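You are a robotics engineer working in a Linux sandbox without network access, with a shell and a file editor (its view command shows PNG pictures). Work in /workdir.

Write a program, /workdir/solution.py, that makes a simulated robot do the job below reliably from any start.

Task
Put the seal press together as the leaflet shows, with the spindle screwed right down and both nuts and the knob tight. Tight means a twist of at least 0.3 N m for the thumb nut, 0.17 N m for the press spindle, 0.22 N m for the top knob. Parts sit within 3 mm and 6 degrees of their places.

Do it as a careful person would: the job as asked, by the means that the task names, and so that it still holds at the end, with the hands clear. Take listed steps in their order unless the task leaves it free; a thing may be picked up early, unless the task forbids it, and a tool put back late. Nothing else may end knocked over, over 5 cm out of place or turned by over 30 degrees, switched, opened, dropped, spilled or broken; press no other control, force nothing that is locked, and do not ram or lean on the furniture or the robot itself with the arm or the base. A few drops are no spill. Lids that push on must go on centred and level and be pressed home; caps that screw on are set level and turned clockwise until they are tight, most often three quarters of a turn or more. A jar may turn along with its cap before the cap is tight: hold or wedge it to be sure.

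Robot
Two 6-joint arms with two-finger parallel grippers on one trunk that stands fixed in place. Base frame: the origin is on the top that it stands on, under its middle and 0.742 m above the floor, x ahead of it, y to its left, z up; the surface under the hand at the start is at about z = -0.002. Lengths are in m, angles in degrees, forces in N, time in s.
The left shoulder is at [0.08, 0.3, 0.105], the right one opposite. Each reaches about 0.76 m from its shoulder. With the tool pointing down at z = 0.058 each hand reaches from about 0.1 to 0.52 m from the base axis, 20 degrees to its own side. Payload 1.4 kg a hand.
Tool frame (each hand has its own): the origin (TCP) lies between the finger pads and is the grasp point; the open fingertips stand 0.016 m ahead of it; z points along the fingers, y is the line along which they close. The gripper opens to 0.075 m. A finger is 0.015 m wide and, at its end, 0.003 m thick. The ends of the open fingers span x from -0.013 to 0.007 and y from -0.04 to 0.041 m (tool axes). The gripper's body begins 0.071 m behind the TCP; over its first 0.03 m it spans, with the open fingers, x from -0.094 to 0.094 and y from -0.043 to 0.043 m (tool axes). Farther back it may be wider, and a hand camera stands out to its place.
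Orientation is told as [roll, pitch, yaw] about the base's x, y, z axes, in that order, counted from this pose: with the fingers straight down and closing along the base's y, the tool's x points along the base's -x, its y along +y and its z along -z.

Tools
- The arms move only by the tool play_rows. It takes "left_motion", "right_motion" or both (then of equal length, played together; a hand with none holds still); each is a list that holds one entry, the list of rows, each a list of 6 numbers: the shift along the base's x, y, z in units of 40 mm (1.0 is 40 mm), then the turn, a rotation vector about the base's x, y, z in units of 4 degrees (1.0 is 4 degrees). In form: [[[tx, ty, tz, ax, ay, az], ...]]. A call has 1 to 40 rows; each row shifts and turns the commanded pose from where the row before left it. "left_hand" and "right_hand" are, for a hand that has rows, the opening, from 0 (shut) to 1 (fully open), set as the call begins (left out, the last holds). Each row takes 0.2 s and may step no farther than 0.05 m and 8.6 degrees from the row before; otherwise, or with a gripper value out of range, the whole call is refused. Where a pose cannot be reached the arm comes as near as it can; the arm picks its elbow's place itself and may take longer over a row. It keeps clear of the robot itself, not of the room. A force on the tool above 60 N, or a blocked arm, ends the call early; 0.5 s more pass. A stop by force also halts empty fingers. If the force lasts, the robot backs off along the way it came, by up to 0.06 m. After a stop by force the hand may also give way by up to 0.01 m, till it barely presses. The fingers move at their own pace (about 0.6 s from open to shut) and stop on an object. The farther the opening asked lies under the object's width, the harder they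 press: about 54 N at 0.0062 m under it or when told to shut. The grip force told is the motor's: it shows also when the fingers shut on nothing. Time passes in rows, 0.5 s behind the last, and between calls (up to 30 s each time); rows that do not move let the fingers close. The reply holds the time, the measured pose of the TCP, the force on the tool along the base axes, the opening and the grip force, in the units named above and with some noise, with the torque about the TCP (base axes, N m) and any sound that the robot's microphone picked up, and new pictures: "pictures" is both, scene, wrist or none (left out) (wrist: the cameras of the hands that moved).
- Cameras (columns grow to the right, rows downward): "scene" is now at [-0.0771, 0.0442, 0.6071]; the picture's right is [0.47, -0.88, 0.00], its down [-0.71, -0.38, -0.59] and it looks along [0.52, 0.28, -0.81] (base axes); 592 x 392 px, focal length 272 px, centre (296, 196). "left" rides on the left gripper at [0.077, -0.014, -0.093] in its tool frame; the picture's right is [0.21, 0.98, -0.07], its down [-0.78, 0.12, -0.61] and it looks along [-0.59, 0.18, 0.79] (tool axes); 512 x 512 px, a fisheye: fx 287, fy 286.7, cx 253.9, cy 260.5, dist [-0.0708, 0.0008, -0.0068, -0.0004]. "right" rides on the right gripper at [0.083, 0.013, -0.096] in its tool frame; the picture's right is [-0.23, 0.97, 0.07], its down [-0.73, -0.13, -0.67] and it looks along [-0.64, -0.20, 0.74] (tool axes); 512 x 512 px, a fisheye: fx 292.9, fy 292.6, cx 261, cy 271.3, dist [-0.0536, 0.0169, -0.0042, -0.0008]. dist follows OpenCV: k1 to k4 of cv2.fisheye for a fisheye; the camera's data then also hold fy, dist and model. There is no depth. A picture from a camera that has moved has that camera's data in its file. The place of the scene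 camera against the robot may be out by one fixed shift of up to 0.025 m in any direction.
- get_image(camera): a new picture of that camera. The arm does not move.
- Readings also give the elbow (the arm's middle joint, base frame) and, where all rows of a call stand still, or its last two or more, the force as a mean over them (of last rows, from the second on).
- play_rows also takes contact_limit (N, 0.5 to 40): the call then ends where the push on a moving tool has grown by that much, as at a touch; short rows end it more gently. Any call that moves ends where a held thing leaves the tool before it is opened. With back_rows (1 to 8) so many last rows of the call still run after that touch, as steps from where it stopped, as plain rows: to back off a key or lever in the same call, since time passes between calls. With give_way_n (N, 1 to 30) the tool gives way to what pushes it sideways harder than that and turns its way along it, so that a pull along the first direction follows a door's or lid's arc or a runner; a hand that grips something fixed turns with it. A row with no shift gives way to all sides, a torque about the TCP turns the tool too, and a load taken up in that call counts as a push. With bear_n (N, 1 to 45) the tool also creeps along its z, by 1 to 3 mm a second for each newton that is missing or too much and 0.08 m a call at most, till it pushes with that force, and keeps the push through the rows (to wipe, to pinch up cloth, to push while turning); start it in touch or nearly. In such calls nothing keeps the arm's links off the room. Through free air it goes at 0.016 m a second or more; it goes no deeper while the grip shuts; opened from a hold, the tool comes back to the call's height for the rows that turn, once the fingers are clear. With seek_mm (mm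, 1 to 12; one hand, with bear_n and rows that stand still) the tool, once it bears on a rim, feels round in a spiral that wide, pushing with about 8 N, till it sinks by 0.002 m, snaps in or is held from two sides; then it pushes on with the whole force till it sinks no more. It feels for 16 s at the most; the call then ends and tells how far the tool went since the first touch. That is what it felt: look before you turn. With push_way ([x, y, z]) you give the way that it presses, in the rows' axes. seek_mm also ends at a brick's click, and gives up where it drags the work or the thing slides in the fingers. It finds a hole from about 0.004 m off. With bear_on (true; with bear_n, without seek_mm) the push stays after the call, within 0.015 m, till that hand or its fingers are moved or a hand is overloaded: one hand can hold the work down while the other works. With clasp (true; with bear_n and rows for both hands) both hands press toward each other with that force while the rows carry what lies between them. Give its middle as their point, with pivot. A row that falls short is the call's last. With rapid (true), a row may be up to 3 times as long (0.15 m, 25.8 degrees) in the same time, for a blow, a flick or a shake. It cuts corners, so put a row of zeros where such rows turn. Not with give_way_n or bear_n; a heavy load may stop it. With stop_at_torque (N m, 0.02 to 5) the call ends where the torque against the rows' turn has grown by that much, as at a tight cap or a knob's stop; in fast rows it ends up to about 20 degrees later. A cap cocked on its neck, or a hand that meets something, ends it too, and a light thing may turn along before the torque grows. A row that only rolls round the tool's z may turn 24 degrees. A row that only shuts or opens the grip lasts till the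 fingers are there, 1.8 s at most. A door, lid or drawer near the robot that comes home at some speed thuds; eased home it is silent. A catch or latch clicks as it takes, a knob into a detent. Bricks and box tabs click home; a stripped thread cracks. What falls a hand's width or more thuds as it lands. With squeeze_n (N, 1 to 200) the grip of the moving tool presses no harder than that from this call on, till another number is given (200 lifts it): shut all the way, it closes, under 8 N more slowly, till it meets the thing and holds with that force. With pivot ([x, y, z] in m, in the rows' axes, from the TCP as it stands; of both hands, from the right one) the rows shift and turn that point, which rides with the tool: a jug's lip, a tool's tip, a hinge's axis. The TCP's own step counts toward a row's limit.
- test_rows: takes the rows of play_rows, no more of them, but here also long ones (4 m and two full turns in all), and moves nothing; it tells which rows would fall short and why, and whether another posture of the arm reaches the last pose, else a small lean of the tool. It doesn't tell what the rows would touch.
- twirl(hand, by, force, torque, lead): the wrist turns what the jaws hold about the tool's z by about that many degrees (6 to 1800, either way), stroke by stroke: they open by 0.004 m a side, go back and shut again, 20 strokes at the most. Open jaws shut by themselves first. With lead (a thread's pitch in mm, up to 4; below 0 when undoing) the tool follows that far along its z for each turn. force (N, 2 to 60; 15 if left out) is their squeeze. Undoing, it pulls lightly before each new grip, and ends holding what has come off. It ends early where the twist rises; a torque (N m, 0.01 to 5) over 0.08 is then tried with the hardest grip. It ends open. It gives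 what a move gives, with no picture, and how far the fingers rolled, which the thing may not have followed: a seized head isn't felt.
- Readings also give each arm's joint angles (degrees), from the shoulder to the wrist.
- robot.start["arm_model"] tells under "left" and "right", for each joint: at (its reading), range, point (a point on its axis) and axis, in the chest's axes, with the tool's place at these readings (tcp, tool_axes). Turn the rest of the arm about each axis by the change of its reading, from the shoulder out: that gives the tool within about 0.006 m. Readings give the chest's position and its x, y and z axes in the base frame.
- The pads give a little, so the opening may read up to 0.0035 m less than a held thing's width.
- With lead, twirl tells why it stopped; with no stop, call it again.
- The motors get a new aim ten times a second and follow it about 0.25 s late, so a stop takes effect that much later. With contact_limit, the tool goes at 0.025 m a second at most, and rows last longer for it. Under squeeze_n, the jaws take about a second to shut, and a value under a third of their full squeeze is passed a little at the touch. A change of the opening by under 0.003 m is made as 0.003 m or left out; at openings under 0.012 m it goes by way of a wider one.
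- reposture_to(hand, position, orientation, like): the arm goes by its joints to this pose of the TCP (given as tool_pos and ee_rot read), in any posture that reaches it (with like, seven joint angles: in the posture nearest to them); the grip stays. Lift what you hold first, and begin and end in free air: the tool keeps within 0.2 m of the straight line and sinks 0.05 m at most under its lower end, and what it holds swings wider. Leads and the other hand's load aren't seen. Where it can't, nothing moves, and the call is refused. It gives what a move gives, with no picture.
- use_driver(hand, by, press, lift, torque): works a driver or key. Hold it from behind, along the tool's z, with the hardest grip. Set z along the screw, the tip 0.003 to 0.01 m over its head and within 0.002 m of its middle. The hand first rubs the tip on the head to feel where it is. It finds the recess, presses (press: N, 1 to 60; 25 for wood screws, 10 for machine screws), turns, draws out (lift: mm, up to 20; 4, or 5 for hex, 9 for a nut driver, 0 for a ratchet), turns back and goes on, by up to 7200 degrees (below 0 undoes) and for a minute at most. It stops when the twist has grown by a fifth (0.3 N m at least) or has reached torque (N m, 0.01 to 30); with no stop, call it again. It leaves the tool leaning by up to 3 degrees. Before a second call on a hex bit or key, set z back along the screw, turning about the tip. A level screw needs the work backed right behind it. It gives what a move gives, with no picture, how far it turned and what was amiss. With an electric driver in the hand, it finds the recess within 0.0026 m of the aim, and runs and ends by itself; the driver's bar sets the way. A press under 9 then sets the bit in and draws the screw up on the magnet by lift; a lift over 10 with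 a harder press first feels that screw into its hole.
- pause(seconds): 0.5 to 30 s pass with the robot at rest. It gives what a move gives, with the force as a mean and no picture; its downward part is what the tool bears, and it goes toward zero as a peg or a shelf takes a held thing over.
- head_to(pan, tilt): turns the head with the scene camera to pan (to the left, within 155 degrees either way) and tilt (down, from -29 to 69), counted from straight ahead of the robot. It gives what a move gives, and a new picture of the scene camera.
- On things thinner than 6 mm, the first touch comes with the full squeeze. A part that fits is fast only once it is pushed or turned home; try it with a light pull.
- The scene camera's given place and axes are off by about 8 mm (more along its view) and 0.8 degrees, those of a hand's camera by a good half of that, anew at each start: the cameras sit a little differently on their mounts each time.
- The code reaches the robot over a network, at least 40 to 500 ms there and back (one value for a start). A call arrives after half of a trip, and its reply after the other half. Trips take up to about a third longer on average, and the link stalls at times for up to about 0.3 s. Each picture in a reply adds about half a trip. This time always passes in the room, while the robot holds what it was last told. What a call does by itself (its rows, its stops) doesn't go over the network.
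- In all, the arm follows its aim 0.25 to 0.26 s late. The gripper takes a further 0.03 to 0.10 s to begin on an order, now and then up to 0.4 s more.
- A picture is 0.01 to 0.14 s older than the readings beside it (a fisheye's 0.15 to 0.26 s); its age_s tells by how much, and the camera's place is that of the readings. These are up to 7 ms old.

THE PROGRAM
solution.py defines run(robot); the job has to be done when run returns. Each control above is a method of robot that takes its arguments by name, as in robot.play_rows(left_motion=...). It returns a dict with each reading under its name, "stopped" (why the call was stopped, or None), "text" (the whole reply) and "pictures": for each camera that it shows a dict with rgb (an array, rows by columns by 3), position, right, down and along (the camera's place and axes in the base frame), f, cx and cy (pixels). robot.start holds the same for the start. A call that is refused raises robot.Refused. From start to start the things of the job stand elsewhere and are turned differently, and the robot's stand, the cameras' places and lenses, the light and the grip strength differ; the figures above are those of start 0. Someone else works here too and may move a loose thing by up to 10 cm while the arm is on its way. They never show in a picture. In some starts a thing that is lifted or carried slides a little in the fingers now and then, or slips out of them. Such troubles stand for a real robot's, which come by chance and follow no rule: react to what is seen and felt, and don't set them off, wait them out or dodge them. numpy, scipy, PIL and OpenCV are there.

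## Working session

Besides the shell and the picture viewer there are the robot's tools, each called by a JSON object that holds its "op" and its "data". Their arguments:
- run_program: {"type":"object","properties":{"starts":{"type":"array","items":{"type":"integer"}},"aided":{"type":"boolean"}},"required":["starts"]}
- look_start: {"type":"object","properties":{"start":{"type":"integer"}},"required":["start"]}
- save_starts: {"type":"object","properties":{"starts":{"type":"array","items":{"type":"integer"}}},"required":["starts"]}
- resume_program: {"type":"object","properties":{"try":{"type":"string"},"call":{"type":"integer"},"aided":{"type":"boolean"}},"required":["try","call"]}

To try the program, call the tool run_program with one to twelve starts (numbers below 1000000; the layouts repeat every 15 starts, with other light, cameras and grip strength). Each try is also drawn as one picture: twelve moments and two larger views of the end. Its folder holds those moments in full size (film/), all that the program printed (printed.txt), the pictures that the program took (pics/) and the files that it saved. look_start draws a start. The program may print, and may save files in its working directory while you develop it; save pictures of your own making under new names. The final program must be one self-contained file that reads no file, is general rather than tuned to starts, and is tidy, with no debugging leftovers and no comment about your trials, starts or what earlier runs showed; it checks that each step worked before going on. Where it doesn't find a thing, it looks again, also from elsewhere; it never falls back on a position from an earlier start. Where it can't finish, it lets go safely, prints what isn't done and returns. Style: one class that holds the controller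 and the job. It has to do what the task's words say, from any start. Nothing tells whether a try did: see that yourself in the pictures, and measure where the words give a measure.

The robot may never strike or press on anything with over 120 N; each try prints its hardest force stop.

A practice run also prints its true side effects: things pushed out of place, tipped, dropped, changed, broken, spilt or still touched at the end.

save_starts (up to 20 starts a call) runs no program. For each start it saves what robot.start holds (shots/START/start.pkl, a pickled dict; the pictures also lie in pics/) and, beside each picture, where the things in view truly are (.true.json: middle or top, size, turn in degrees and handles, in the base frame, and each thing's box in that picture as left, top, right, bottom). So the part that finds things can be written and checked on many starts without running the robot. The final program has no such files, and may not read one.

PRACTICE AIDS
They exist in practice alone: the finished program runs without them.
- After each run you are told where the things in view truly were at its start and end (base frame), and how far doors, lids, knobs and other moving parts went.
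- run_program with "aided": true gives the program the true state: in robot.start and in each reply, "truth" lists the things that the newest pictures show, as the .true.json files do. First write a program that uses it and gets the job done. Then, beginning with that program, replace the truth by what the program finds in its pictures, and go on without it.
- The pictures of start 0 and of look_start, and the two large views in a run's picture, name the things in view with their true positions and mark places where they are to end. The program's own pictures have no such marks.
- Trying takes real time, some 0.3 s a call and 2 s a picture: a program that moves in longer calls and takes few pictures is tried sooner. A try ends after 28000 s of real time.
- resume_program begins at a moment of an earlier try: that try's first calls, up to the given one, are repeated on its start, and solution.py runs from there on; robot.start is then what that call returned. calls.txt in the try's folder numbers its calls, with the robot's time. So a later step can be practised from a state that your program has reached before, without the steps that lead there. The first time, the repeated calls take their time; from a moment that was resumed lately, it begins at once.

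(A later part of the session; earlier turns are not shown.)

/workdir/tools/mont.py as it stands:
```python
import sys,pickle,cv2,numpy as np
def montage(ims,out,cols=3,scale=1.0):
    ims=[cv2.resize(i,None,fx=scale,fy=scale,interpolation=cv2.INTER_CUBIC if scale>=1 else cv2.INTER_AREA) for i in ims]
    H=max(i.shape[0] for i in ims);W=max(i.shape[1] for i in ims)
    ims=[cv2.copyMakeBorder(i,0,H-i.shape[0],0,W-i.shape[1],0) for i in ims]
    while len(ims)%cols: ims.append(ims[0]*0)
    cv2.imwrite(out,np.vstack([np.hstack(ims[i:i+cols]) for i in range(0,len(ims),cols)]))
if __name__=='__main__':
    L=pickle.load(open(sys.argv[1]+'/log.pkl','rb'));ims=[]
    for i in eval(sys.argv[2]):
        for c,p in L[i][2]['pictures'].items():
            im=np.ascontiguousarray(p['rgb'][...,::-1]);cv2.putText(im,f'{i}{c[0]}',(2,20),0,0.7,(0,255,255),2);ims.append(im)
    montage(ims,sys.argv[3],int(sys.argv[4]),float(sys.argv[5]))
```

```bash
cd /workdir && grep -v "> settle\|> grip\|> rise\|< settle" runs/006_start6/dev.txt | cut -c1-190 | head -150
```

```text
[0 0s] see base  OK sc 0.88 sh 1.00 len 476 d 0.75 chi 1 [  3.5  -9.6 -27.7  -0.3  -0.1   0.2] 
[0 0s] > travel right [-30. -25. 118.  80.   0.   0.]
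[1 3s] < travel None w 75.0 F [1.3, -0.7, 1.9] M [0.02, 0.02, 0.0] tcp [ 180.3 -370.5  148.5]
[1 3s] > travel left [-25.   0.  97.  81.  -0.  -0.] 0.0750
[2 5s] < travel None w 75.0 F [2.0, -1.4, 1.4] M [-0.08, -0.06, 0.08] tcp [270.4 203.3 157.8]
[3 6s] fingers 0.6 9 [-1.83  5.36  4.4  -0.53 -0.47  0.2 ]
[3 6s] see base  OK sc 0.88 sh 1.00 len 1343 d 0.28 chi 1 [-10.2   3.6  -1.7  -0.8  -0.2   1.6] 
[3 6s] see sleeve  OK sc 0.88 sh 0.48 len 75 d 0.30 chi 1 [ 3.4  4.2 -0.   0.1  0.1 -0.2] err [-0.2  1.6  4.2] true [0.128, 0.117, 0.009] yaw 46.0 tilt 0
[3 6s] > travel left [-38.  -7. 104.  81.   0.  63.] 0.0750
[4 10s] < travel None w 75.0 F [1.8, -1.1, 1.1] M [0.02, 0.04, 0.03] tcp [262.8 192.6 153.9]
[5 11s] fingers 0.57 2 [-1.14  5.32  4.47 -0.56 -0.76  0.3 ]
[5 11s] see base  OK sc 0.84 sh 0.92 len 1232 d 0.27 chi 11 [-0.5  2.7  1.   1.2 -0.  -0.3] 
[5 11s] see fly arm  OK sc 0.80 sh 1.00 len 402 d 0.31 chi 2 [-0.8 -2.2 -0.5  0.8 -0.8 -0.5] err [1.1 0.5 3.4] true [0.37, 0.152, 0.006] yaw 125.0 tilt 0
[5 11s] see knob  OK sc 0.84 sh 1.00 len 100 d 0.30 chi 0 [ 1.9 -3.9 -1.9 -0.1  0.2  0.4] err [1.4 0.9 4.8] true [0.396, 0.306, 0.006] yaw 93.0 tilt 0
[5 11s] > travel left [-37. -16. 112.  69.   3.  41.] 0.0750
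[6 14s] < travel None w 75.0 F [2.1, -1.1, 1.0] M [0.03, 0.1, -0.07] tcp [262.  192.6 156.2]
[7 14s] fingers 0.6 3 [-1.21  5.83  4.4  -0.31 -0.72  0.38]
[7 14s] see base  OK sc 0.90 sh 0.84 len 1202 d 0.26 chi 2 [-0.7  1.6  0.4  0.3  0.1 -0.1] 
[7 14s] see sleeve  OK sc 0.97 sh 1.00 len 157 d 0.31 chi 0 [-0.9 -0.3 -0.8 -0.   0.2  0.9] err [-1.1  1.7  3.6] true [0.128, 0.117, 0.009] yaw 46.0 tilt 0
[7 14s] > travel left [-23. -14. 109.  69.  -1. -21.] 0.0750
[8 18s] < travel None w 75.0 F [-2.1, 0.5, -2.4] M [0.08, 0.01, -0.02] tcp [264.1 190.8 155.9]
[9 19s] fingers 0.59 2 [-1.03  5.68  4.53 -0.38 -0.79  0.41]
[9 19s] see base  OK sc 0.88 sh 1.00 len 1451 d 0.26 chi 8 [ 0.1 -0.1 -1.4 -0.5 -0.2  0.2] 
[9 19s] > travel left [-18.  -6. 104.  81.   0. -66.] 0.0750
[10 21s] < travel None w 75.0 F [-2.3, 0.6, -1.5] M [0.01, 0.01, -0.04] tcp [261.6 193.1 154.6]
[11 22s] fingers 0.63 8 [-1.46  5.69  4.71 -0.31 -0.6   0.39]
[11 22s] see base  OK sc 0.87 sh 0.96 len 1300 d 0.27 chi 8 [ 2.2 -1.  -0.4 -0.5 -0.5 -0.2] 
[11 22s] see fly arm  no sc 0.47 sh 1.00 len 412 d 0.31 chi -1 [-1.4 -1.  -2.7  0.1 -0.3  0.3] err [ 0.3 -0.2  3.2] true [0.37, 0.152, 0.006] yaw 125.0 tilt 0
[11 22s] === MARK die cpu 3 wall 17
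[11 22s] k 0.9662 table [-4.55] base [262.53 192.23  -4.55] 89.22
[11 22s] left off [-0.02 -0.54  0.1   0.32 -0.48  0.65] shift [ 4.14 -0.3   3.43] give [0.07 0.19 0.47 1.4 ] play [-0.05 -0.03 -0.04 -0.03  0.02  0.01] mount [-1.78  5.89  4.6  -0.21 -0.46  
[11 22s] > travel left [32. 36. 63. 79.  1. -0.] 0.0750
[12 25s] < travel None w 75.0 F [-5.2, -3.3, -1.8] M [0.04, 0.06, 0.04] tcp [387.6 503.9  95.7]
[13 26s] see die  OK sc 0.95 sh 1.00 len 188 d 0.22 chi 0 [ 2.3 -0.3 -1.3 -0.4 -0.1  1.4] err [-0.5 -1.5  2.6] true [0.391, 0.502, 0.002] yaw -108.0 tilt 0
[13 26s] > take left die [ 0.   0.  22.2]
[13 26s]  > travel left [31. 36. 72. 71.  1.  3.] 0.0750
[14 28s]  < travel None w 75.0 F [1.3, 1.2, 1.0] M [-0.02, 0.08, 0.04] tcp [390.1 495.7  57. ]
[16 30s]  see die  OK sc 0.90 sh 1.00 len 238 d 0.17 chi 3 [-1.3 -1.8  0.4 -0.1  0.5 -0.7] err [-0.9 -0.9  2.9] true [0.391, 0.502, 0.002] yaw -108.0 tilt 0
[18 33s]  see die  OK sc 0.94 sh 1.00 len 253 d 0.16 chi 0 [-0.2 -0.1  0.2 -0.4  0.5 -1.3] err [-0.9 -0.9  2.9] true [0.391, 0.502, 0.002] yaw -108.0 tilt 0
[19 34s]  < grip None w 53.0 F [1.5, 0.2, 1.4] M [0.04, 0.02, 0.04] tcp [390.6 499.9  39.1]
[21 37s]  < grip None w 36.5 F [-3.6, -2.0, 2.3] M [-0.03, 0.02, 0.0] tcp [389.1 501.6  19.5]
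[22 39s]  < rise None w 36.5 F [0.7, -0.1, -3.9] M [-0.04, -0.02, 0.05] tcp [389.5 504.1  60.1] part [ 325.3 -127.6   42.9] tilt [-0.7  0.6] yaw 162.3
[23 40s]  see die held OK sc 0.99 sh 0.66 len 186 d 0.14 chi 0 [ 0.  -0.5  0.4  0.2  0.4 -0. ] err [-1.8  0.2  3.9] true [0.391, 0.504, 0.042] yaw -108.0 tilt 1
[23 40s] < take True w 36.5 F [1.6, 0.7, -3.5] M [-0.01, -0.07, 0.04] tcp [388.8 503.6  60.4] part [ 324.6 -126.3   43.4] tilt [-0.6  0.4] yaw 162.2
[23 40s] > travel left [-26.   2. 120.  57.   1. -11.]
[24 44s] < travel None w 36.5 F [2.3, -0.5, -0.8] M [0.01, 0.05, -0.05] tcp [259.5 192.6  51.9] part [-0.   3.2 34.5] tilt [ 0.4 -0.9] yaw 119.6
[24 44s] > hover left [ 0.  0. 30.] 0.0020
[26 46s]  see base  OK sc 0.84 sh 0.92 len 1841 d 0.17 chi 10 [-2.1  1.   1.7  0.   0.2 -0.2] 
[26 46s]  see die held OK sc 0.91 sh 0.66 len 186 d 0.14 chi 0 [-0.1  0.   0.   0.3  0.6  0. ] err [0.6 0.2 2.4] true [0.265, 0.193, 0.029] yaw -150.0 tilt 2
[28 49s]  see base  OK sc 0.82 sh 0.89 len 1755 d 0.17 chi 2 [-0.3  0.3  0.6 -0.1 -0.   0. ] 
[28 49s]  see die held OK sc 0.89 sh 0.66 len 186 d 0.14 chi 0 [ 0.   0.   0.   0.2  0.1 -0. ] err [0.7 0.4 3. ] true [0.262, 0.19, 0.031] yaw -151.0 tilt 1
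[28 49s] < hover None w 36.5 F [1.2, 0.3, -0.3] M [0.05, 0.02, -0.05] tcp [262.2 190.3  48.4] part [-1.8  0.1 30.5] tilt [0.1 0. ] yaw 120.1
[28 49s] > hover left [ 0.   0.  25.9]
[30 51s]  see base  OK sc 0.84 sh 0.88 len 1770 d 0.17 chi 2 [-0.6  0.1  0.4 -0.1  0.  -0. ] 
[30 51s]  see die held OK sc 0.87 sh 0.66 len 186 d 0.14 chi 0 [-0.1  0.1 -0.1  0.4  0.2 -0.2] err [0.5 0.6 2.3] true [0.262, 0.191, 0.028] yaw -151.0 tilt 1
[32 54s]  see base  OK sc 0.83 sh 0.89 len 1788 d 0.17 chi 1 [-0.   0.3  0.3  0.1 -0.   0. ] 
[32 54s]  see die held OK sc 0.89 sh 0.66 len 186 d 0.14 chi 0 [ 0.   0.   0.1  0.2  0.1 -0.2] err [ 0.3 -0.1  3.1] true [0.263, 0.191, 0.027] yaw -151.0 tilt 1
[34 56s]  see base  OK sc 0.84 sh 0.89 len 1789 d 0.17 chi 1 [-0.5 -0.1  0.4 -0.1  0.  -0. ] 
[34 56s]  see die held OK sc 0.84 sh 0.66 len 186 d 0.14 chi 0 [-0.  -0.1  0.1  0.   0.4  0.1] err [0.5 0.3 2.2] true [0.262, 0.193, 0.028] yaw -150.0 tilt 1
[36 59s]  see base  OK sc 0.83 sh 0.89 len 1784 d 0.17 chi 1 [-0.2  0.5  0.3  0.   0.   0.1] 
[36 59s]  see die held OK sc 0.91 sh 0.66 len 186 d 0.14 chi 0 [-0.   0.   0.   0.2  0.3 -0.1] err [0.7 0.2 2.2] true [0.263, 0.19, 0.028] yaw -151.0 tilt 1
[36 59s] < hover None w 36.5 F [0.4, 0.4, -0.1] M [0.04, 0.03, -0.07] tcp [263.2 190.1  44.5] part [-1.8 -0.9 26.5] tilt [0.2 0.3] yaw 119.9
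[36 59s] > lower left 0.0139
[37 60s] < lower 0.0013 w 36.5 F [0.7, 0.3, 4.1] M [-0.01, 0.04, -0.01] tcp [262.2 190.8  34.2] part [-1.1  0.1 15.8] tilt [0.1 0.2] yaw 119.9
[37 60s] > lower left 0.0135 0.1500
[38 61s] < lower 0.0017 w 36.5 F [1.8, 0.4, 4.5] M [-0.04, 0.05, 0.01] tcp [262.2 190.7  34.2] part [-1.2  0.1 15.8] tilt [0.1 0.2] yaw 119.9
[38 61s] > lower left 0.0085
[39 62s] < lower 0.0057 w 36.5 F [3.0, 1.3, 19.2] M [-0.25, 0.04, 0.0] tcp [262.  190.5  33.3] part [-1.5  0.4 14.8] tilt [0.2 0.1] yaw 120.0
[39 62s] > let_go left True 0.0185
[40 65s]  < grip None w 48.6 F [-1.6, -0.2, 0.8] M [0.04, -0.05, 0.03] tcp [262.2 191.3  34.4] part [-0.7  0.1 16. ] tilt [0.2 0.3] yaw 120.1
[41 66s]  < rise None w 48.6 F [0.6, -0.9, -2.6] M [0.04, -0.03, 0.0] tcp [265.2 190.9  55.5]
[41 66s] < let_go None w 48.6 F [0.6, -0.9, -2.6] M [0.04, -0.03, 0.0] tcp [265.2 190.9  55.5]
[42 67s] see base  OK sc 0.81 sh 0.90 len 1789 d 0.18 chi 0 [-0.2  0.2  0.3  0.   0.   0. ] 
[42 67s] see die  OK sc 0.87 sh 1.00 len 153 d 0.16 chi 0 [-0.6 -0.2  0.4  0.1 -0.1  0.5] err [0.9 0.  2.4] true [0.262, 0.191, 0.017] yaw -151.0 tilt 0
[42 67s] see bridge  no sc 0.80 sh 0.06 len 35 d 0.27 chi -1 [-8.  -0.3 -0.   0.   0.   0.6] err [0.  0.  3.7] true [0.198, 0.405, 0.004] yaw 167.0 tilt 0
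[42 67s] see fly arm  no sc 0.27 sh 0.60 len 286 d 0.25 chi -1 [-0.5 -0.   0.   0.   0.6  0.6] err [-0.  -0.5  3.8] true [0.37, 0.152, 0.006] yaw 125.0 tilt 0
[42 67s] see nut  OK sc 0.64 sh 1.00 len 94 d 0.26 chi 1 [-2.8  2.6  0.1  0.  -0.  -0.1] err [-1.5 -2.4  3.7] true [0.246, 0.011, 0.001] yaw 98.0 tilt 0
[42 67s] see knob  OK sc 0.91 sh 0.55 len 60 d 0.29 chi 1 [-0.5  0.  -0.7 -0.   0.1 -0. ] err [ 2.  -0.3  4.5] true [0.396, 0.306, 0.006] yaw 93.0 tilt 0
[42 67s] === MARK sleeve cpu 4 wall 65
[42 67s] k 0.961 table [-3.81] base [263.37 192.55  -3.81] 89.1
[42 67s] left off [ 0.1  -0.15 -0.2   0.77 -0.5   0.87] shift [4.57 0.58 0.55] give [0.02 0.11 0.46 1.35] play [-0.07 -0.04 -0.05 -0.04  0.04  0.03] mount [-1.83  5.84  4.89 -0.22 -0.45  0.3
[42 67s] > travel left [-71.  -7. 118.  69.   0.  -2.] 0.0750
[43 70s] < travel None w 74.6 F [0.7, -2.8, 0.3] M [0.02, 0.08, 0.05] tcp [126.2 122.9  96.6]
[44 71s] see base  OK sc 0.82 sh 0.64 len 831 d 0.27 chi 12 [-3.7 -2.1  0.7  0.1  1.  -0.2] 
[44 71s] see die  OK sc 0.88 sh 1.00 len 85 d 0.26 chi 0 [ 0.3 -0.2  0.2 -0.4 -0.5 -0. ] err [1.1 0.5 2.5] true [0.262, 0.191, 0.017] yaw -151.0 tilt 0
[44 71s] see sleeve  OK sc 0.96 sh 1.00 len 219 d 0.22 chi 10 [-1.9  0.4  0.6 -0.1  0.4  1.4] err [-0.5  1.5  4.2] true [0.128, 0.117, 0.009] yaw 46.0 tilt 0
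[44 71s] see nut  OK sc 0.55 sh 1.00 len 84 d 0.30 chi 1 [ 1.7 -4.9  0.5 -0.  -0.1  0.4] err [-2.3 -3.5  3.9] true [0.132, -0.017, 0.001] yaw -54.0 tilt 0
[44 71s] > take left sleeve [ 0.   0.  32.2]
[44 71s]  > travel left [-71.  -6. 123.  62.   0.   1.] 0.0750
[45 72s]  < travel None w 74.6 F [1.0, -1.9, 0.4] M [0.06, 0.02, 0.04] tcp [127.6 118.9  69.6]
[47 75s]  see sleeve  OK sc 0.96 sh 1.00 len 269 d 0.18 chi 6 [-1.8 -0.8  1.6 -0.3  0.7 -3.2] err [0.  2.2 4.2] true [0.128, 0.117, 0.009] yaw 46.0 tilt 0
[49 78s]  see sleeve  OK sc 0.95 sh 1.00 len 289 d 0.17 chi 2 [-0.6 -0.2  1.1 -0.3  0.6 -3.4] err [0.  2.2 4.2] true [0.128, 0.117, 0.009] yaw 46.0 tilt 0
[50 79s]  < grip None w 37.6 F [-0.2, 1.5, 1.5] M [0.04, 0.05, 0.04] tcp [128.  118.5  50.4]
[52 82s]  < grip None w 22.2 F [-0.6, -1.3, 3.8] M [0.04, 0.0, 0.03] tcp [129.4 119.2  30.2]
[53 84s]  < rise None w 22.2 F [0.7, -0.9, 0.1] M [-0.06, -0.01, -0.01] tcp [130.8 116.6  73.6] part [-82.1 137.2  45.9] tilt [1.  0.9] yaw -44.1
[54 86s]  see sleeve held OK sc 0.79 sh 0.65 len 212 d 0.15 chi 5 [-0.8 -0.7  1.4 -0.3  1.1 -0. ] err [1.3 1.2 5.1] true [0.13, 0.115, 0.053] yaw 45.0 tilt 1
[54 86s] < take True w 22.2 F [0.1, -2.7, -0.5] M [0.0, 0.02, 0.0] tcp [130.9 117.1  74.3] part [-82.7 136.8  47.4] tilt [1.3 0.6] yaw -44.3
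[54 86s] > travel left [-41.   7.  93.  79.   1.   4.]
[55 88s] < travel None w 22.2 F [-2.3, 1.4, -2.6] M [0.02, 0.0, 0.02] tcp [265.  134.1 142.5] part [-62.2  -2.9 118.6] tilt [0.  0.2] yaw -14.3
[55 88s] > hover left [-59.4   0.  113.1] 0.0020
[57 90s]  see base  OK sc 0.88 sh 1.00 len 1187 d 0.26 chi 3 [-0.2 -0.9  0.1 -0.1  0.3 -0.2] 
[57 90s]  see sleeve held OK sc 0.82 sh 0.65 len 212 d 0.15 chi 1 [-0.1 -0.1  0.4 -0.5  0.6 -0.1] err [0.5 1.9 3.6] true [0.258, 0.134, 0.12] yaw 74.0 tilt 1
[59 93s]  see base  OK sc 0.87 sh 1.00 len 1216 d 0.26 chi 3 [ 0.   0.5 -0.3  0.1  0.3 -0.1] 
[59 93s]  see sleeve held OK sc 0.83 sh 0.64 len 208 d 0.15 chi 1 [-0.1 -0.   0.4 -0.4  0.3 -0.1] err [1.1 1.8 3.3] true [0.262, 0.132, 0.121] yaw 74.0 tilt 0
[59 93s] < hover None w 22.2 F [1.1, -0.5, 0.2] M [0.03, 0.01, 0.06] tcp [262.6 134.  140.4] part [-62.3  -0.2 116.5] tilt [ 0.2 -0. ] yaw -15.2
[59 93s] > hover left [-59.4   0.   85.4]
[61 96s]  see base  OK sc 0.85 sh 0.99 len 1321 d 0.23 chi 2 [-0.7 -0.  -0.2  0.   0.2 -0.2] 
[61 96s]  see die  OK sc 0.98 sh 1.00 len 120 d 0.22 chi 1 [-0.5 -0.2 -1.2 -0.  -0.2 -0. ] err [1.5 1.6 2.6] true [0.262, 0.191, 0.017] yaw -151.0 tilt 0
[61 96s]  see sleeve held OK sc 0.80 sh 0.64 len 208 d 0.15 chi 0 [-0.1 -0.1  0.1 -0.2  0.3  0. ] err [0.3 1.  3.6] true [0.263, 0.133, 0.093] yaw 74.0 tilt 0
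[63 99s]  see base  OK sc 0.85 sh 0.99 len 1305 d 0.23 chi 1 [-0.2 -0.   0.1 -0.1  0.2  0. ] 
[63 99s]  see die  OK sc 0.98 sh 1.00 len 114 d 0.22 chi 0 [-0.3 -0.1 -0.7 -0.2 -0.1  0.3] err [1.5 1.6 2.7] true [0.262, 0.191, 0.017] yaw -151.0 tilt 0
[63 99s]  see sleeve held OK sc 0.81 sh 0.64 len 208 d 0.15 chi 0 [-0.1 -0.1  0.1 -0.2  0.3 -0. ] err [1.  1.2 3.5] true [0.261, 0.131, 0.095] yaw 74.0 tilt 0
[65 101s]  see base  OK sc 0.83 sh 0.99 len 1312 d 0.23 chi 2 [ 0.1 -0.4  0.3  0.   0.2 -0.1] 
[65 101s]  see die  OK sc 0.94 sh 1.00 len 120 d 0.22 chi 0 [-0.4 -0.1 -0.6 -0.2 -0.2  0.2] err [1.5 1.6 2.7] true [0.262, 0.191, 0.017] yaw -151.0 tilt 0
[65 101s]  see sleeve held OK sc 0.80 sh 0.64 len 208 d 0.15 chi 0 [-0.1 -0.1  0.1 -0.2  0.2  0. ] err [1.1 1.5 3.4] true [0.262, 0.133, 0.093] yaw 74.0 tilt 0
[67 104s]  see base  OK sc 0.85 sh 0.99 len 1307 d 0.23 chi 3 [-0.6  0.3 -0.4 -0.   0.2 -0.1] 
[67 104s]  see die  OK sc 0.98 sh 1.00 len 114 d 0.22 chi 0 [-0.5 -0.  -1.3  0.2  0.   0.1] err [1.5 1.6 2.7] true [0.262, 0.191, 0.017] yaw -151.0 tilt 0
[67 104s]  see sleeve held OK sc 0.81 sh 0.64 len 208 d 0.15 chi 0 [-0.  -0.   0.2 -0.2  0.2  0.1] err [0.9 0.9 3.8] true [0.262, 0.133, 0.094] yaw 74.0 tilt 1
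[67 104s] < hover None w 22.2 F [2.8, -1.3, 0.9] M [0.04, 0.02, 0.05] tcp [262.5 134.1 113.8] part [-62.1  -0.   88.7] tilt [-0.1 -0.1] yaw -15.0
[67 104s] > lower left 0.0734
[68 106s] < lower -0.0009 w 22.2 F [-0.4, -0.4, 0.9] M [0.01, 0.0, 0.02] tcp [262.5 134.3 101.4] part [-62.   -0.1  75.7] tilt [ 0. -0.] yaw -15.1
[68 106s] > lower left 0.0173 0.1500
[69 109s] < lower 0.0030 w 22.2 F [3.0, -2.9, 17.1] M [0.11, 0.09, 0.02] tcp [261.3 134.6  49.1] part [-61.7   1.2  21.1] tilt [ 0.2 -0.1] yaw -15.2
[69 109s] > lower left 0.0123
[70 110s] < lower 0.0067 w 22.2 F [1.9, -2.7, 22.9] M [-0.04, 0.0, 0.01] tcp [260.4 135.5  47.8] part [-60.7   2.4  19.8] tilt [ 0.  -0.4] yaw -15.2
[70 110s] > let_go left True 0.0979
[71 112s]  < grip None w 34.1 F [-0.7, -1.7, -0.4] M [-0.02, 0.0, -0.01] tcp [261.3 134.9  50. ] part [-61.5   1.2  22.1] tilt [ 0.3 -0. ] yaw -15.2
[72 115s]  < rise None w 34.1 F [-1.1, 0.4, -1.8] M [0.01, -0.04, 0.05] tcp [263.  133.7 148.8]
[72 115s] < let_go None w 34.1 F [-1.1, 0.4, -1.8] M [0.01, -0.04, 0.05] tcp [263.  133.7 148.8]
[73 116s] see base  OK sc 0.88 sh 1.00 len 1247 d 0.27 chi 2 [-0.6 -0.2  0.1  0.   0.3 -0.2] 
[73 116s] see die  OK sc 0.96 sh 1.00 len 102 d 0.25 chi 0 [-0.1 -0.1 -0.4  0.2 -0.2  0.1] err [1.4 1.6 2.8] true [0.262, 0.191, 0.017] yaw -151.0 tilt 0
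[73 116s] see sleeve  OK sc 0.94 sh 1.00 len 134 d 0.25 chi 3 [-0.5 -2.9 -0.3 -1.4  0.3 -0.1] err [0.6 1.5 2.1] true [0.262, 0.133, 0.03] yaw 73.0 tilt 0
[73 116s] see fly arm  no sc 0.42 sh 0.71 len 282 d 0.31 chi -1 [-1.1  0.  -0.6 -0.   0.4  0.4] err [0.4 1.5 4.2] true [0.37, 0.152, 0.006] yaw 125.0 tilt 0
[73 116s] see nut  OK sc 0.60 sh 1.00 len 82 d 0.31 chi 1 [-0.5  0.8  0.5 -0.   0.1 -0.1] err [-0.9 -1.2  4. ] true [0.246, 0.011, 0.001] yaw 98.0 tilt 0
[73 116s] === MARK sleeve cpu 5 wall 117
[73 116s] k 0.9572 table [-3.45] base [263.67 193.45  -3.45] 89.27
[73 116s] left off [-0.07 -0.17  0.16  0.5  -0.4   0.44] shift [5.86 1.85 1.74] give [0.01 0.13 0.43 1.37] play [-0.08 -0.06 -0.07 -0.03  0.05  0.07] mount [-1.75  6.    5.09 -0.12 -0.47  0.
[73 116s] > travel left [-68.  31.  70.  63.   1.  -1.] 0.0750
[74 118s] < travel None w 74.6 F [-2.1, 5.3, -2.0] M [0.07, -0.02, -0.03] tcp [222.8 -94.6 100.8]
[75 119s] see sleeve  OK sc 0.99 sh 1.00 len 205 d 0.24 chi 2 [-0.3 -0.2  3.7  1.   0.  -0.2] err [ 0.7 -0.5  4.9] true [0.246, -0.142, 0.009] yaw 171.0 tilt 0
[75 119s] see nut  OK sc 0.53 sh 1.00 len 129 d 0.20 chi 13 [-1.7 -4.9  1.8 -0.3  0.2 -0.8] err [ 0.4 -1.5  4.3] true [0.246, 0.011, 0.001] yaw 98.0 tilt 0
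[75 119s] see spindle  no sc 0.37 sh 1.00 len 125 d 0.24 chi -1 [-3.8  0.7  0.2 -0.2 -0.   3.2] err [0. 0. 5.] true [0.325, -0.035, 0.03] yaw -30.0 tilt 0
[75 119s] see block  OK sc 0.90 sh 1.00 len 296 d 0.24 chi 4 [-2.7 -0.1 -2.3 -0.2  0.1  0.8] err [-2.1  1.8  4.2] true [0.325, -0.035, 0.01] yaw -55.0 tilt 0
[75 119s] > take left sleeve [ 0.   0.  32.3]
[75 119s]  > travel left [-73.  49.  47.  82.   0. 101.] 0.0750
[76 125s]  < travel None w 74.6 F [-2.2, 5.8, -2.0] M [-0.01, -0.03, 0.05] tcp [ 246.2 -147.1   69.4]
[78 127s]  see sleeve  OK sc 0.90 sh 1.00 len 278 d 0.18 chi 5 [-0.6  0.1  5.6  0.6  0.1 -1.1] err [-1.9 -0.1  5.1] true [0.246, -0.142, 0.009] yaw 171.0 tilt 0
[80 130s]  see sleeve  OK sc 0.88 sh 1.00 len 290 d 0.17 chi 3 [-1.7 -0.9  2.7  0.4 -0.1 -1.4] err [-1.8  0.1  5.3] true [0.246, -0.142, 0.009] yaw 171.0 tilt 0
[81 131s]  < grip None w 37.6 F [0.3, 1.8, -1.2] M [0.0, -0.01, 0.05] tcp [ 243.5 -144.1   53.5]
[83 135s]  < grip None w 22.4 F [-1.1, 4.3, 0.1] M [0.0, -0.01, 0.0] tcp [ 246.8 -140.8   29.8]
```

View /workdir/runs/006_start6/film.png

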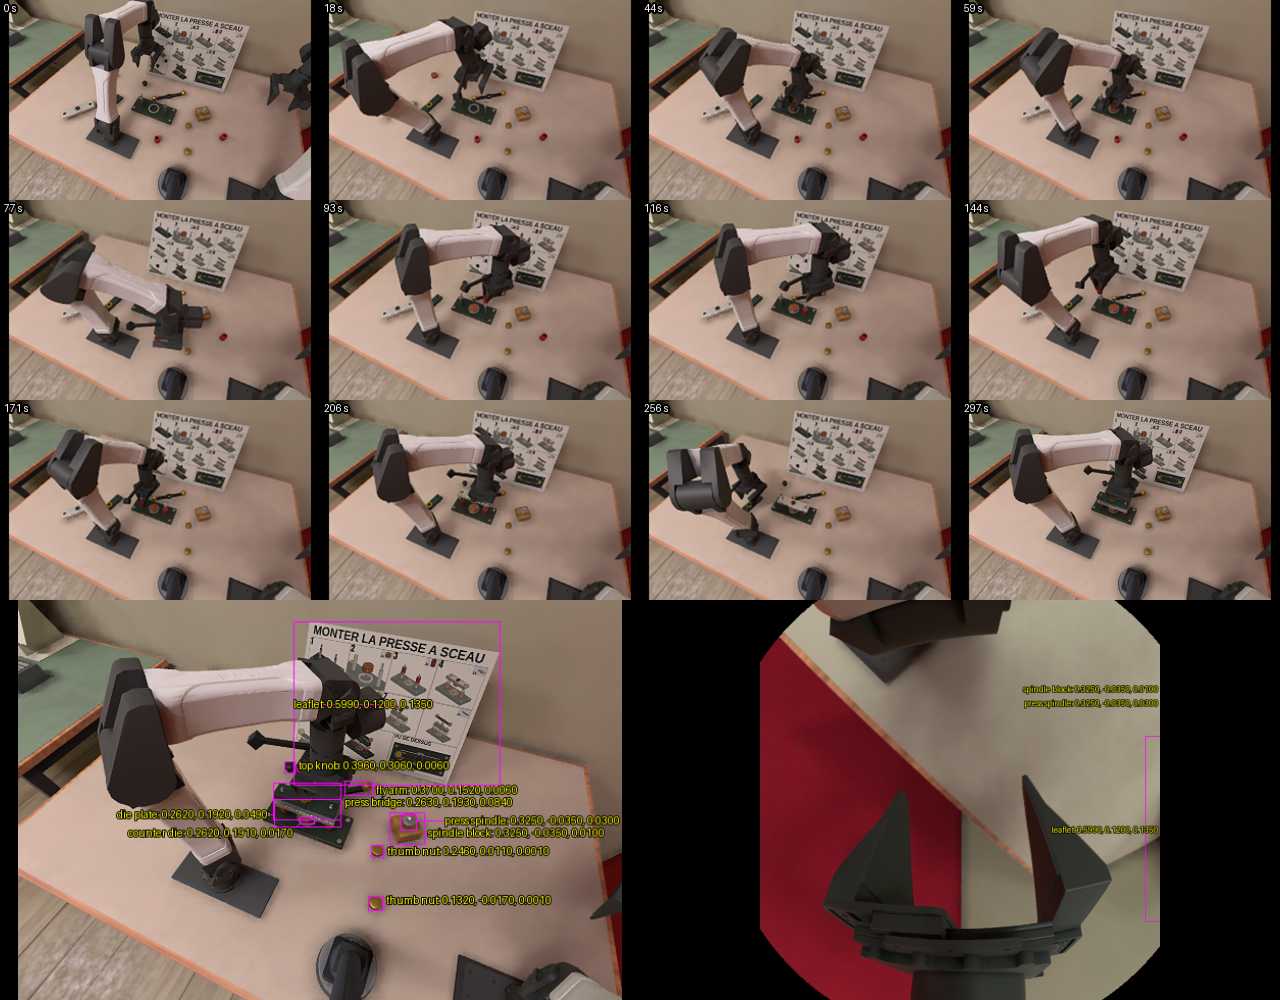

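```bash
cd /workdir && grep -v "> settle\|> grip\|> rise\|> travel\|< travel\|see die\|see sleeve\|> lower" runs/006_start6/dev.txt | awk '/MARK plate/{f=1} f' | sed 's/ M \[[^]]*\]//; s/ tcp \[[^]]*\]//' | cut -c1-170
```

```text
[108 178s] === MARK plate cpu 7 wall 186
[108 178s] k 0.9583 table [-3.09] base [263.78 193.13  -3.09] 89.6
[108 178s] left off [-0.15 -0.33  0.07  0.38 -0.4  -0.03] shift [5.65 2.31 3.03] give [0.08 0.14 0.63 1.29] play [-0.1  -0.03 -0.06 -0.04  0.08  0.03] mount [-1.58  6.06 
[110 183s] see plate  OK sc 0.92 sh 0.93 len 783 d 0.21 chi 12 [ 4.8 -1.7  1.   0.3 -1.9 -0.2] err [-1.5  2.6  5.1] true [0.119, 0.528, 0.009] yaw 140.0 tilt 0
[110 183s] see bridge  OK sc 0.92 sh 0.32 len 247 d 0.23 chi 4 [ 2.5  0.6 -0.1  0.3 -0.3  0.4] err [0.  1.9 4.4] true [0.198, 0.405, 0.004] yaw 167.0 tilt 0
[110 183s] > take left plate [ 0.   0.  26.5]
[112 188s]  < settle None w 75.0 F [0.7, -0.1, 1.4]
[113 188s]  see plate  OK sc 0.95 sh 1.00 len 921 d 0.18 chi 19 [ 1.6 -0.5  0.2 -0.  -1.7  0.3] err [-0.1  2.3  5.1] true [0.119, 0.528, 0.009] yaw 140.0 tilt 0
[114 190s]  < settle None w 75.0 F [-0.5, -1.0, 1.6]
[115 191s]  see plate  OK sc 0.95 sh 1.00 len 937 d 0.17 chi 8 [ 0.5 -0.4  0.3  0.1 -0.8 -0.1] err [-0.   2.3  5.1] true [0.119, 0.528, 0.009] yaw 140.0 tilt 0
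[116 192s]  < grip None w 53.9 F [0.6, 0.8, 1.5]
[118 196s]  < grip None w 39.6 F [-0.5, -2.5, 4.0]
[119 197s]  < rise None w 39.6 F [0.9, 0.1, -4.4] part [357.3 155.9  44.2] tilt [-1.8 -1.4] yaw 51.0
[120 198s]  see plate held OK sc 0.86 sh 0.82 len 790 d 0.15 chi 2 [ 0.6  0.5  0.1  0.5 -0.6 -0.4] err [0.1 2.2 6. ] true [0.116, 0.532, 0.05] yaw 140.0 tilt 1
[120 198s] < take True w 39.6 F [0.8, 0.4, -5.1] part [356.1 156.8  44.7] tilt [-1.8 -2. ] yaw 50.6
[121 206s] > hover left [ 0.   0.  99.3] 0.0020
[122 208s]  < settle None w 39.6 F [0.1, -1.0, -0.8] part [  1.9  -1.  102.3] tilt [-0.3  0.5] yaw -179.8
[123 209s]  see base  OK sc 0.98 sh 0.63 len 349 d 0.24 chi 5 [ 1.5  0.1  1.3 -0.  -0.3 -0.1] 
[123 209s]  see plate held no sc 0.86 sh 0.83 len 800 d 0.15 chi 74 [-0.7  0.2 -1.3  0.6 -0.8 -0. ] err [1.8 0.5 4.7] true [0.263, 0.193, 0.106] yaw -90.0 tilt 1
[123 209s] < hover None w 39.6 F [-0.3, 1.2, -2.6] part [  0.6  -1.2 101.8] tilt [0.1 0.5] yaw -179.9
[123 209s] > hover left [ 0.   0.  71.7]
[124 211s]  < settle None w 39.6 F [-0.3, -0.3, 0.1] part [ 0.4  0.7 75.8] tilt [ 0. -0.] yaw -179.9
[125 212s]  see base  OK sc 0.94 sh 0.59 len 402 d 0.21 chi 3 [-0.   0.4  1.2  0.1  0.2 -0. ] 
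[125 212s]  see plate held no sc 0.89 sh 0.82 len 788 d 0.15 chi 67 [-0.6  0.5 -1.4  1.2 -0.8  0. ] err [ 1.7 -0.2  5.3] true [0.262, 0.193, 0.08] yaw -91.0 tilt 1
[125 212s] < hover None w 39.6 F [0.1, 1.0, -1.3] part [-0.1  0.1 75.2] tilt [0.1 0.1] yaw 179.9
[126 214s] < lower 0.0036 w 39.8 F [0.2, 0.7, 13.0] part [ 0.6  1.  66.1] tilt [0.1 0.1] yaw 179.7
[127 215s] < rise None w 39.6 F [1.3, -0.3, -6.2] part [-1.4 -1.7 80.8] tilt [0.6 0.8] yaw 179.5
[127 215s] > hover left [ 0.   0.  71.7]
[128 216s]  < settle None w 39.6 F [-1.8, 0.4, 3.0] part [ 3.3  1.9 74. ] tilt [-1.  -0.5] yaw -179.9
[129 217s]  see base  OK sc 0.94 sh 0.64 len 404 d 0.21 chi 2 [ 0.4  0.1  1.1  0.1 -0.   0. ] 
[129 217s]  see plate held no sc 0.86 sh 0.83 len 788 d 0.15 chi 225 [ 0.4  0.5 -1.6  1.2 -3.3  0.1] err [1.2 0.6 4.8] true [0.261, 0.195, 0.079] yaw -90.0 tilt 3
[130 219s]  < settle None w 39.6 F [1.5, 0.7, -0.9] part [-0.   0.9 73.1] tilt [ 0.3 -0.2] yaw 179.8
[131 220s]  see base  OK sc 0.95 sh 0.59 len 399 d 0.21 chi 7 [ 0.3  0.5  0.7  0.3 -0.2 -0. ] 
[131 220s]  see plate held no sc 0.87 sh 0.82 len 793 d 0.15 chi 228 [ 0.5  0.4 -1.6  1.  -3.3  0.1] err [1.  0.6 4.9] true [0.262, 0.192, 0.078] yaw -91.0 tilt 4
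[132 222s]  < settle None w 39.6 F [-0.1, 0.0, -0.4] part [-0.8  0.2 74.9] tilt [-0.1 -0. ] yaw 179.9
[133 223s]  see base  OK sc 0.92 sh 0.60 len 411 d 0.21 chi 2 [ 0.3 -0.3  0.9 -0.   0.1 -0. ] 
[133 223s]  see plate held no sc 0.87 sh 0.83 len 799 d 0.15 chi 231 [ 0.5  0.5 -1.6  1.2 -3.3  0.1] err [1.4 0.7 4.6] true [0.262, 0.191, 0.08] yaw -91.0 tilt 4
[134 224s]  < settle None w 39.6 F [0.0, 0.4, -1.6] part [-0.6  1.2 74.9] tilt [-0.1 -0.1] yaw 180.0
[135 225s]  see base  OK sc 0.92 sh 0.59 len 401 d 0.21 chi 1 [ 0.1  0.   0.7 -0.   0.1 -0. ] 
[135 225s]  see plate held no sc 0.86 sh 0.83 len 802 d 0.15 chi 229 [ 0.5  0.5 -1.6  1.2 -3.3  0.1] err [1.1 0.8 4.8] true [0.262, 0.191, 0.08] yaw -90.0 tilt 4
[135 225s] < hover None w 39.6 F [0.3, 0.0, -0.3] part [-1.1  0.7 74.8] tilt [0. 0.] yaw 180.0
[136 227s] < lower 0.0034 w 39.6 F [1.0, -0.5, 12.1] part [ 0.2  0.9 65.9] tilt [-0.1 -0.1] yaw 179.9
[137 228s] < rise None w 39.6 F [-0.5, -0.4, -5.0] part [ 0.1 -2.3 81.4] tilt [0.8 0.3] yaw -179.8
[137 228s] > hover left [ 0.   0.  71.7]
[138 230s]  < settle None w 39.6 F [-1.5, -0.9, 1.2] part [ 2.8  1.2 73.6] tilt [-0.9 -0.2] yaw 179.9
[139 230s]  see base  OK sc 0.93 sh 0.63 len 415 d 0.21 chi 2 [ 0.5  0.1  0.5  0.2 -0.   0.1] 
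[139 230s]  see plate held no sc 0.88 sh 0.82 len 786 d 0.15 chi 246 [ 0.6  0.4 -1.6  1.  -3.6  0.1] err [1.6 0.9 4.5] true [0.261, 0.194, 0.079] yaw -91.0 tilt 3
[140 232s]  < settle None w 39.6 F [-0.7, 0.0, -2.0] part [-0.4  0.7 74.1] tilt [ 0.1 -0.2] yaw 180.0
[141 233s]  see base  OK sc 0.94 sh 0.59 len 397 d 0.21 chi 1 [0.3 0.1 0.7 0.  0.1 0. ] 
[141 233s]  see plate held no sc 0.87 sh 0.82 len 791 d 0.15 chi 255 [ 0.6  0.4 -1.6  1.1 -3.6  0.1] err [1.3 0.2 5. ] true [0.262, 0.192, 0.079] yaw -90.0 tilt 4
[142 235s]  < settle None w 39.6 F [-0.7, -0.4, -1.1] part [ 0.3  0.7 74.9] tilt [ 0.  -0.1] yaw -179.9
[143 235s]  see base  OK sc 0.94 sh 0.59 len 400 d 0.21 chi 1 [ 0.4 -0.1  0.8 -0.   0.   0. ] 
[143 235s]  see plate held no sc 0.87 sh 0.82 len 794 d 0.15 chi 251 [ 0.6  0.4 -1.6  1.  -3.6  0.1] err [1.4 0.2 4.6] true [0.262, 0.192, 0.08] yaw -91.0 tilt 4
[144 237s]  < settle None w 39.6 F [-1.4, -0.7, -1.8] part [ 0.4  0.4 74.9] tilt [-0.2  0.1] yaw 180.0
[145 238s]  see base  OK sc 0.94 sh 0.60 len 410 d 0.21 chi 1 [ 0.1 -0.3  1.1 -0.   0.1  0.1] 
[145 238s]  see plate held no sc 0.88 sh 0.82 len 787 d 0.15 chi 254 [ 0.6  0.4 -1.6  0.9 -3.6  0.1] err [1.5 0.7 4.9] true [0.262, 0.192, 0.079] yaw -91.0 tilt 4
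[145 238s] < hover None w 39.6 F [-1.7, 0.9, -2.0] part [-0.2  0.2 73.9] tilt [-0.1 -0.1] yaw 180.0
[146 240s] < lower -0.0004 w 39.6 F [-0.7, 0.4, -0.5] part [-0.4  0.6 61.9] tilt [-0.1 -0.1] yaw 179.9
[147 241s] < lower 0.0039 w 39.6 F [-1.7, -6.1, 15.6] part [ 0.4  0.5 41.8] tilt [-0.3  0. ] yaw -179.8
[148 242s] < lower 0.0066 w 39.6 F [-1.3, -8.5, 26.8] part [ 1.9  2.4 39.3] tilt [-0.5 -0.3] yaw -179.7
[148 242s] > let_go left True 0.0652
[149 245s]  < grip None w 51.7 F [-0.2, 0.8, -0.1] part [ 0.2  0.6 42.7] tilt [-0.1  0.2] yaw -179.8
[150 247s]  < rise None w 51.7 F [1.2, -0.3, -1.3]
[150 247s] < let_go None w 51.7 F [1.2, -0.3, -1.3]
[151 248s] see base  OK sc 0.82 sh 0.79 len 702 d 0.25 chi 3 [ 0.8 -0.1  0.3  0.3 -0.2 -0.2] 
[151 248s] see plate  OK sc 0.95 sh 1.00 len 704 d 0.21 chi 4 [ 0.8  2.6  1.9  1.2  0.  -0.5] err [1.5 1.7 3.4] true [0.262, 0.192, 0.049] yaw -91.0 tilt 0
[151 248s] see fly arm  OK sc 0.73 sh 1.00 len 422 d 0.29 chi 3 [ 0.4  0.9  0.2  0.4 -0.7  0.1] err [0.7 1.4 4.4] true [0.37, 0.152, 0.006] yaw 125.0 tilt 0
[151 248s] see knob  OK sc 0.81 sh 1.00 len 105 d 0.29 chi 1 [ 0.8 -1.  -0.8 -0.1  0.   0.6] err [1.  1.1 5.1] true [0.396, 0.306, 0.006] yaw 93.0 tilt 0
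[151 248s] === MARK bridge cpu 9 wall 270
[151 248s] k 0.9581 table [-3.15] base [263.8  192.87  -3.15] 89.65
[151 248s] left off [-0.1  -0.61  0.39  0.22 -0.7   0.32] shift [6.22 2.22 3.02] give [0.09 0.12 0.75 1.43] play [-0.09 -0.05 -0.07 -0.05  0.06  0.03] mount [-2.72  6.09 
[153 254s] see base  OK sc 0.95 sh 0.43 len 299 d 0.29 chi 18 [ 2.   0.7 -3.5  0.8 -0.4 -0.1] 
[153 254s] see plate  OK sc 0.83 sh 0.21 len 101 d 0.26 chi 4 [ 0.9 -0.4 -1.3 -0.7 -0.4 -0. ] err [1.5 1.7 2.9] true [0.262, 0.192, 0.049] yaw -91.0 tilt 0
[153 254s] see bridge  OK sc 0.95 sh 0.96 len 796 d 0.22 chi 9 [-1.3 -1.1 -0.5 -0.4 -0.5 -0.2] err [0.7 2.  4.2] true [0.198, 0.405, 0.004] yaw 167.0 tilt 0
[153 254s] > take left bridge [ 0.   0.  17.9]
[155 258s]  < settle None w 74.6 F [0.4, -0.3, 1.6]
[156 259s]  see bridge  OK sc 0.92 sh 1.00 len 984 d 0.17 chi 6 [ 1.  -0.8 -0.3 -0.8 -0.7  0.1] err [0.7 2.1 4.1] true [0.198, 0.405, 0.004] yaw 167.0 tilt 0
[157 261s]  < settle None w 74.6 F [-2.2, -0.5, -0.2]
[158 262s]  see bridge  OK sc 0.91 sh 1.00 len 1015 d 0.16 chi 2 [-0.  -0.1  0.2 -0.9 -0.3 -0. ] err [0.7 2.1 4.2] true [0.198, 0.405, 0.004] yaw 167.0 tilt 0
[159 263s]  < grip None w 48.6 F [1.8, 0.3, 0.7]
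[161 266s]  < grip None w 34.1 F [2.1, -0.6, 3.1]
[162 268s]  < rise None w 34.1 F [0.4, -0.3, -4.6] part [225.1  63.2  44.4] tilt [-0.4  0.4] yaw 77.4
[163 269s]  see bridge held OK sc 0.80 sh 0.78 len 832 d 0.14 chi 2 [ 0.6 -0.4  0.2 -1.3 -0.2  0. ] err [0.  1.6 4.8] true [0.203, 0.407, 0.046] yaw 167.0 tilt 1
[163 269s] < take True w 34.1 F [-0.8, -1.2, -4.6] part [224.8  64.4  45.1] tilt [-0.8  0.1] yaw 77.5
[164 273s] > hover left [  0.    0.  113.1] 0.0020
[165 274s]  < settle None w 34.1 F [-0.5, 1.2, -2.5] part [  1.1  -2.6 117.3] tilt [-0.6  0.3] yaw 0.5
[166 275s]  see base  OK sc 0.97 sh 0.69 len 400 d 0.24 chi 1 [ 0.4 -0.2  0.7  0.  -0.  -0.1] 
[166 275s]  see plate  OK sc 0.99 sh 0.64 len 122 d 0.21 chi 1 [-0.  -0.4  0.1  0.  -0.  -0.1] err [1.3 1.7 3.1] true [0.262, 0.192, 0.049] yaw -91.0 tilt 0
[166 275s]  see bridge held no sc 0.64 sh 0.77 len 766 d 0.14 chi 42 [ 0.2  0.  -1.6 -0.   0.7 -0.2] err [1.8 1.2 5.7] true [0.264, 0.192, 0.113] yaw 90.0 tilt 0
[167 277s]  < settle None w 34.1 F [-0.4, 0.2, -0.3] part [ -0.3   0.4 117.2] tilt [ 0.2 -0.2] yaw -0.5
[168 278s]  see base  OK sc 0.97 sh 0.66 len 380 d 0.25 chi 1 [ 0.3  0.   0.7 -0.  -0.1 -0. ] 
[168 278s]  see bridge held no sc 0.57 sh 0.79 len 682 d 0.14 chi 40 [ 0.  -0.1 -1.8 -0.2  0.9 -0.2] err [1.3 1.4 5.7] true [0.262, 0.191, 0.114] yaw 89.0 tilt 1
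[168 278s] < hover None w 34.1 F [1.0, -0.1, -1.2] part [ -0.6   0.4 117. ] tilt [ 0.2 -0.1] yaw -0.5
[168 278s] > hover left [  0.    0.  109.1]
[169 280s]  < settle None w 34.1 F [1.3, 1.1, -0.7] part [  1.6   0.8 113.7] tilt [-0.1  0.3] yaw 0.3
[170 281s]  see base  OK sc 0.98 sh 0.69 len 400 d 0.24 chi 1 [ 0.   0.2  0.7  0.  -0.  -0. ] 
[170 281s]  see bridge held OK sc 0.56 sh 0.79 len 688 d 0.14 chi 40 [ 0.  -0.1 -1.8 -0.1  0.8 -0.2] err [1.1 1.2 4.8] true [0.262, 0.193, 0.111] yaw 90.0 tilt 1
[171 282s]  < settle None w 34.1 F [-0.4, 1.5, -0.8] part [ -0.4  -1.  113.3] tilt [-0.1 -0.3] yaw 0.1
[172 283s]  see base  OK sc 0.97 sh 0.67 len 390 d 0.24 chi 0 [ 0.1 -0.2  0.7  0.  -0.   0. ] 
[172 283s]  see bridge held OK sc 0.56 sh 0.76 len 682 d 0.14 chi 18 [-0.1 -0.1 -1.2 -0.1  0.6 -0.2] err [1.5 1.2 4.8] true [0.263, 0.191, 0.111] yaw 89.0 tilt 1
[173 285s]  < settle None w 34.1 F [0.3, 0.9, -0.2] part [  1.5   1.  114.3] tilt [0.3 0.2] yaw -0.1
[174 286s]  see base  OK sc 0.98 sh 0.68 len 387 d 0.24 chi 1 [ 0.2 -0.   0.8 -0.  -0.  -0.1] 
[174 286s]  see bridge held OK sc 0.51 sh 0.78 len 674 d 0.14 chi 9 [-0.1 -0.1 -0.9 -0.2  0.5 -0.1] err [1.7 1.7 4.4] true [0.261, 0.192, 0.112] yaw 89.0 tilt 1
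[175 287s]  < settle None w 34.1 F [0.1, 1.3, -0.8] part [ -0.7  -0.1 114.2] tilt [-0.  0.] yaw -0.1
[176 288s]  see base  OK sc 0.97 sh 0.68 len 394 d 0.24 chi 0 [-0.1  0.2  0.4  0.1  0.  -0.1] 
[176 288s]  see bridge held OK sc 0.56 sh 0.79 len 680 d 0.14 chi 7 [-0.1 -0.1 -0.7 -0.1  0.4 -0.1] err [1.  1.9 3.8] true [0.263, 0.19, 0.113] yaw 89.0 tilt 0
[176 288s] < hover None w 34.1 F [1.1, 0.3, -0.1] part [ -1.   -0.4 114. ] tilt [0.1 0.1] yaw -0.2
[177 290s] < lower 0.0014 w 34.1 F [0.7, 0.1, -0.7] part [ -0.4   0.  102.8] tilt [-0.3 -0.2] yaw -0.2
[178 291s] < lower 0.0040 w 34.1 F [1.0, -4.9, 11.8] part [ 1.7 -0.2 87.1] tilt [-0.9  0.3] yaw -0.1
[179 292s] < lower 0.0049 w 34.1 F [-1.4, -2.8, 12.0] part [ 1.9 -0.5 82.7] tilt [-0.9  0.4] yaw -0.0
[179 292s] > let_go left True 0.0357
[180 295s]  < grip None w 46.0 F [-0.3, -0.7, 0.0] part [ 2.4 -0.6 83.8] tilt [-1.1  0.5] yaw -0.0
[181 296s]  < rise None w 46.0 F [0.7, -0.5, -2.4]
[181 296s] < let_go None w 46.0 F [0.7, -0.5, -2.4]
[182 297s] see base  OK sc 0.83 sh 0.85 len 702 d 0.26 chi 4 [1.  0.2 0.2 0.3 0.1 0.2] 
[182 297s] see plate  OK sc 0.94 sh 1.00 len 182 d 0.22 chi 0 [ 0.2 -0.1  0.   0.  -0.  -0.1] err [1.3 1.7 3.1] true [0.262, 0.192, 0.049] yaw -91.0 tilt 0
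[182 297s] see bridge  OK sc 0.83 sh 1.00 len 643 d 0.18 chi 1 [-0.2  0.1  1.   0.4  0.7 -0.6] err [1.1 1.4 3.7] true [0.263, 0.193, 0.084] yaw 89.0 tilt 0
[182 297s] see fly arm  OK sc 0.73 sh 1.00 len 414 d 0.30 chi 1 [ 0.2 -0.1 -0.   0.2 -0.5  0.1] err [0.6 1.5 4.4] true [0.37, 0.152, 0.006] yaw 125.0 tilt 0
[182 297s] see knob  OK sc 0.79 sh 1.00 len 104 d 0.29 chi 0 [ 0.5 -0.4 -0.9 -0.1  0.1  0.8] err [0.6 1.3 5.1] true [0.396, 0.306, 0.006] yaw 93.0 tilt 0
[182 297s] === MARK nut cpu 11 wall 332
[182 297s] k 0.9585 table [-3.15] base [263.67 192.91  -3.15] 89.69
[182 297s] left off [-0.06 -0.74  0.45  0.19 -0.78  0.36] shift [6.4  2.04 3.19] give [0.1  0.13 0.73 1.44] play [-0.1  -0.04 -0.07 -0.04  0.06  0.05] mount [-2.89  6.09 
[182 297s] Traceback (most recent call last):
  File "solution.py", line 1068, in run
    job.work()
    ~~~~~~~~^^
  File "solution.py", line 898, in work
    self.step(*step)
    ~~~~~~~~~^^^^^^^
  File "solution.py", line 992, in step
    raise KeyboardInterrupt
KeyboardInterrupt

[182 297s] === MARK end cpu 11 wall 332
```

```bash
cd /workdir && cat > tools/show.py <<'EOF'
# show.py run "[ids]" [zoom=1] [crop x,y,w,h or -] [cols] [overlay=1]
import sys,pickle,cv2,numpy as np,glob
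from mont import montage
def load(run):
    L=pickle.load(open(glob.glob(f'/workdir/runs/{run}*/log.pkl')[0] if not glob.glob(f'/workdir/runs/{run}/log.pkl') else f'/workdir/runs/{run}/log.pkl','rb'))
    return L
def rgb(p):
    if 'rgb' not in p:p['rgb']=cv2.imdecode(p['png'],1)
    return p['rgb']
def draw(r,c,z=1,box=None,overlay=True):
    p=r['pictures'][c];im=np.ascontiguousarray(rgb(p)[...,::-1]);x,y,w,h=box or (0,0,im.shape[1],im.shape[0])
    im=cv2.resize(im[y:y+h,x:x+w],None,fx=z,fy=z,interpolation=cv2.INTER_CUBIC);im=(255*(im/255.)**0.75).astype(np.uint8)
    for f in r.get('fits',[]) if overlay else []:
        if f['camera']!=c:continue
        for uv,s in zip(f['pixels'],f['support']):
            u,v=((uv-[x,y]+.5)*z-.5).round().astype(int);cv2.circle(im,(int(u),int(v)),int(z>1.5),(0,255,0) if s>.5 and f['ok'] else (0,255,255) if s>.5 else (255,0,255),-1)
    return im
if __name__=='__main__':
    a=sys.argv+[None]*6;L=load(a[1]);ims=[]
    for i in eval(a[2]):
        for c in L[i][2]['pictures']:
            im=draw(L[i][2],c,float(a[3] or 1),eval(a[4]) if a[4] and a[4]!='-' else None,a[6]!='0');cv2.putText(im,f'{i}{c[0]}',(2,20),0,0.7,(0,255,255),2);ims.append(im)
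    montage(ims,'/workdir/tmp/a.png',int(a[5] or 3))
EOF
python3 tools/show.py 006 "[36,67,125,140,170,182]" 1.3 70,20,380,340 3
```

```text
(no output)
```

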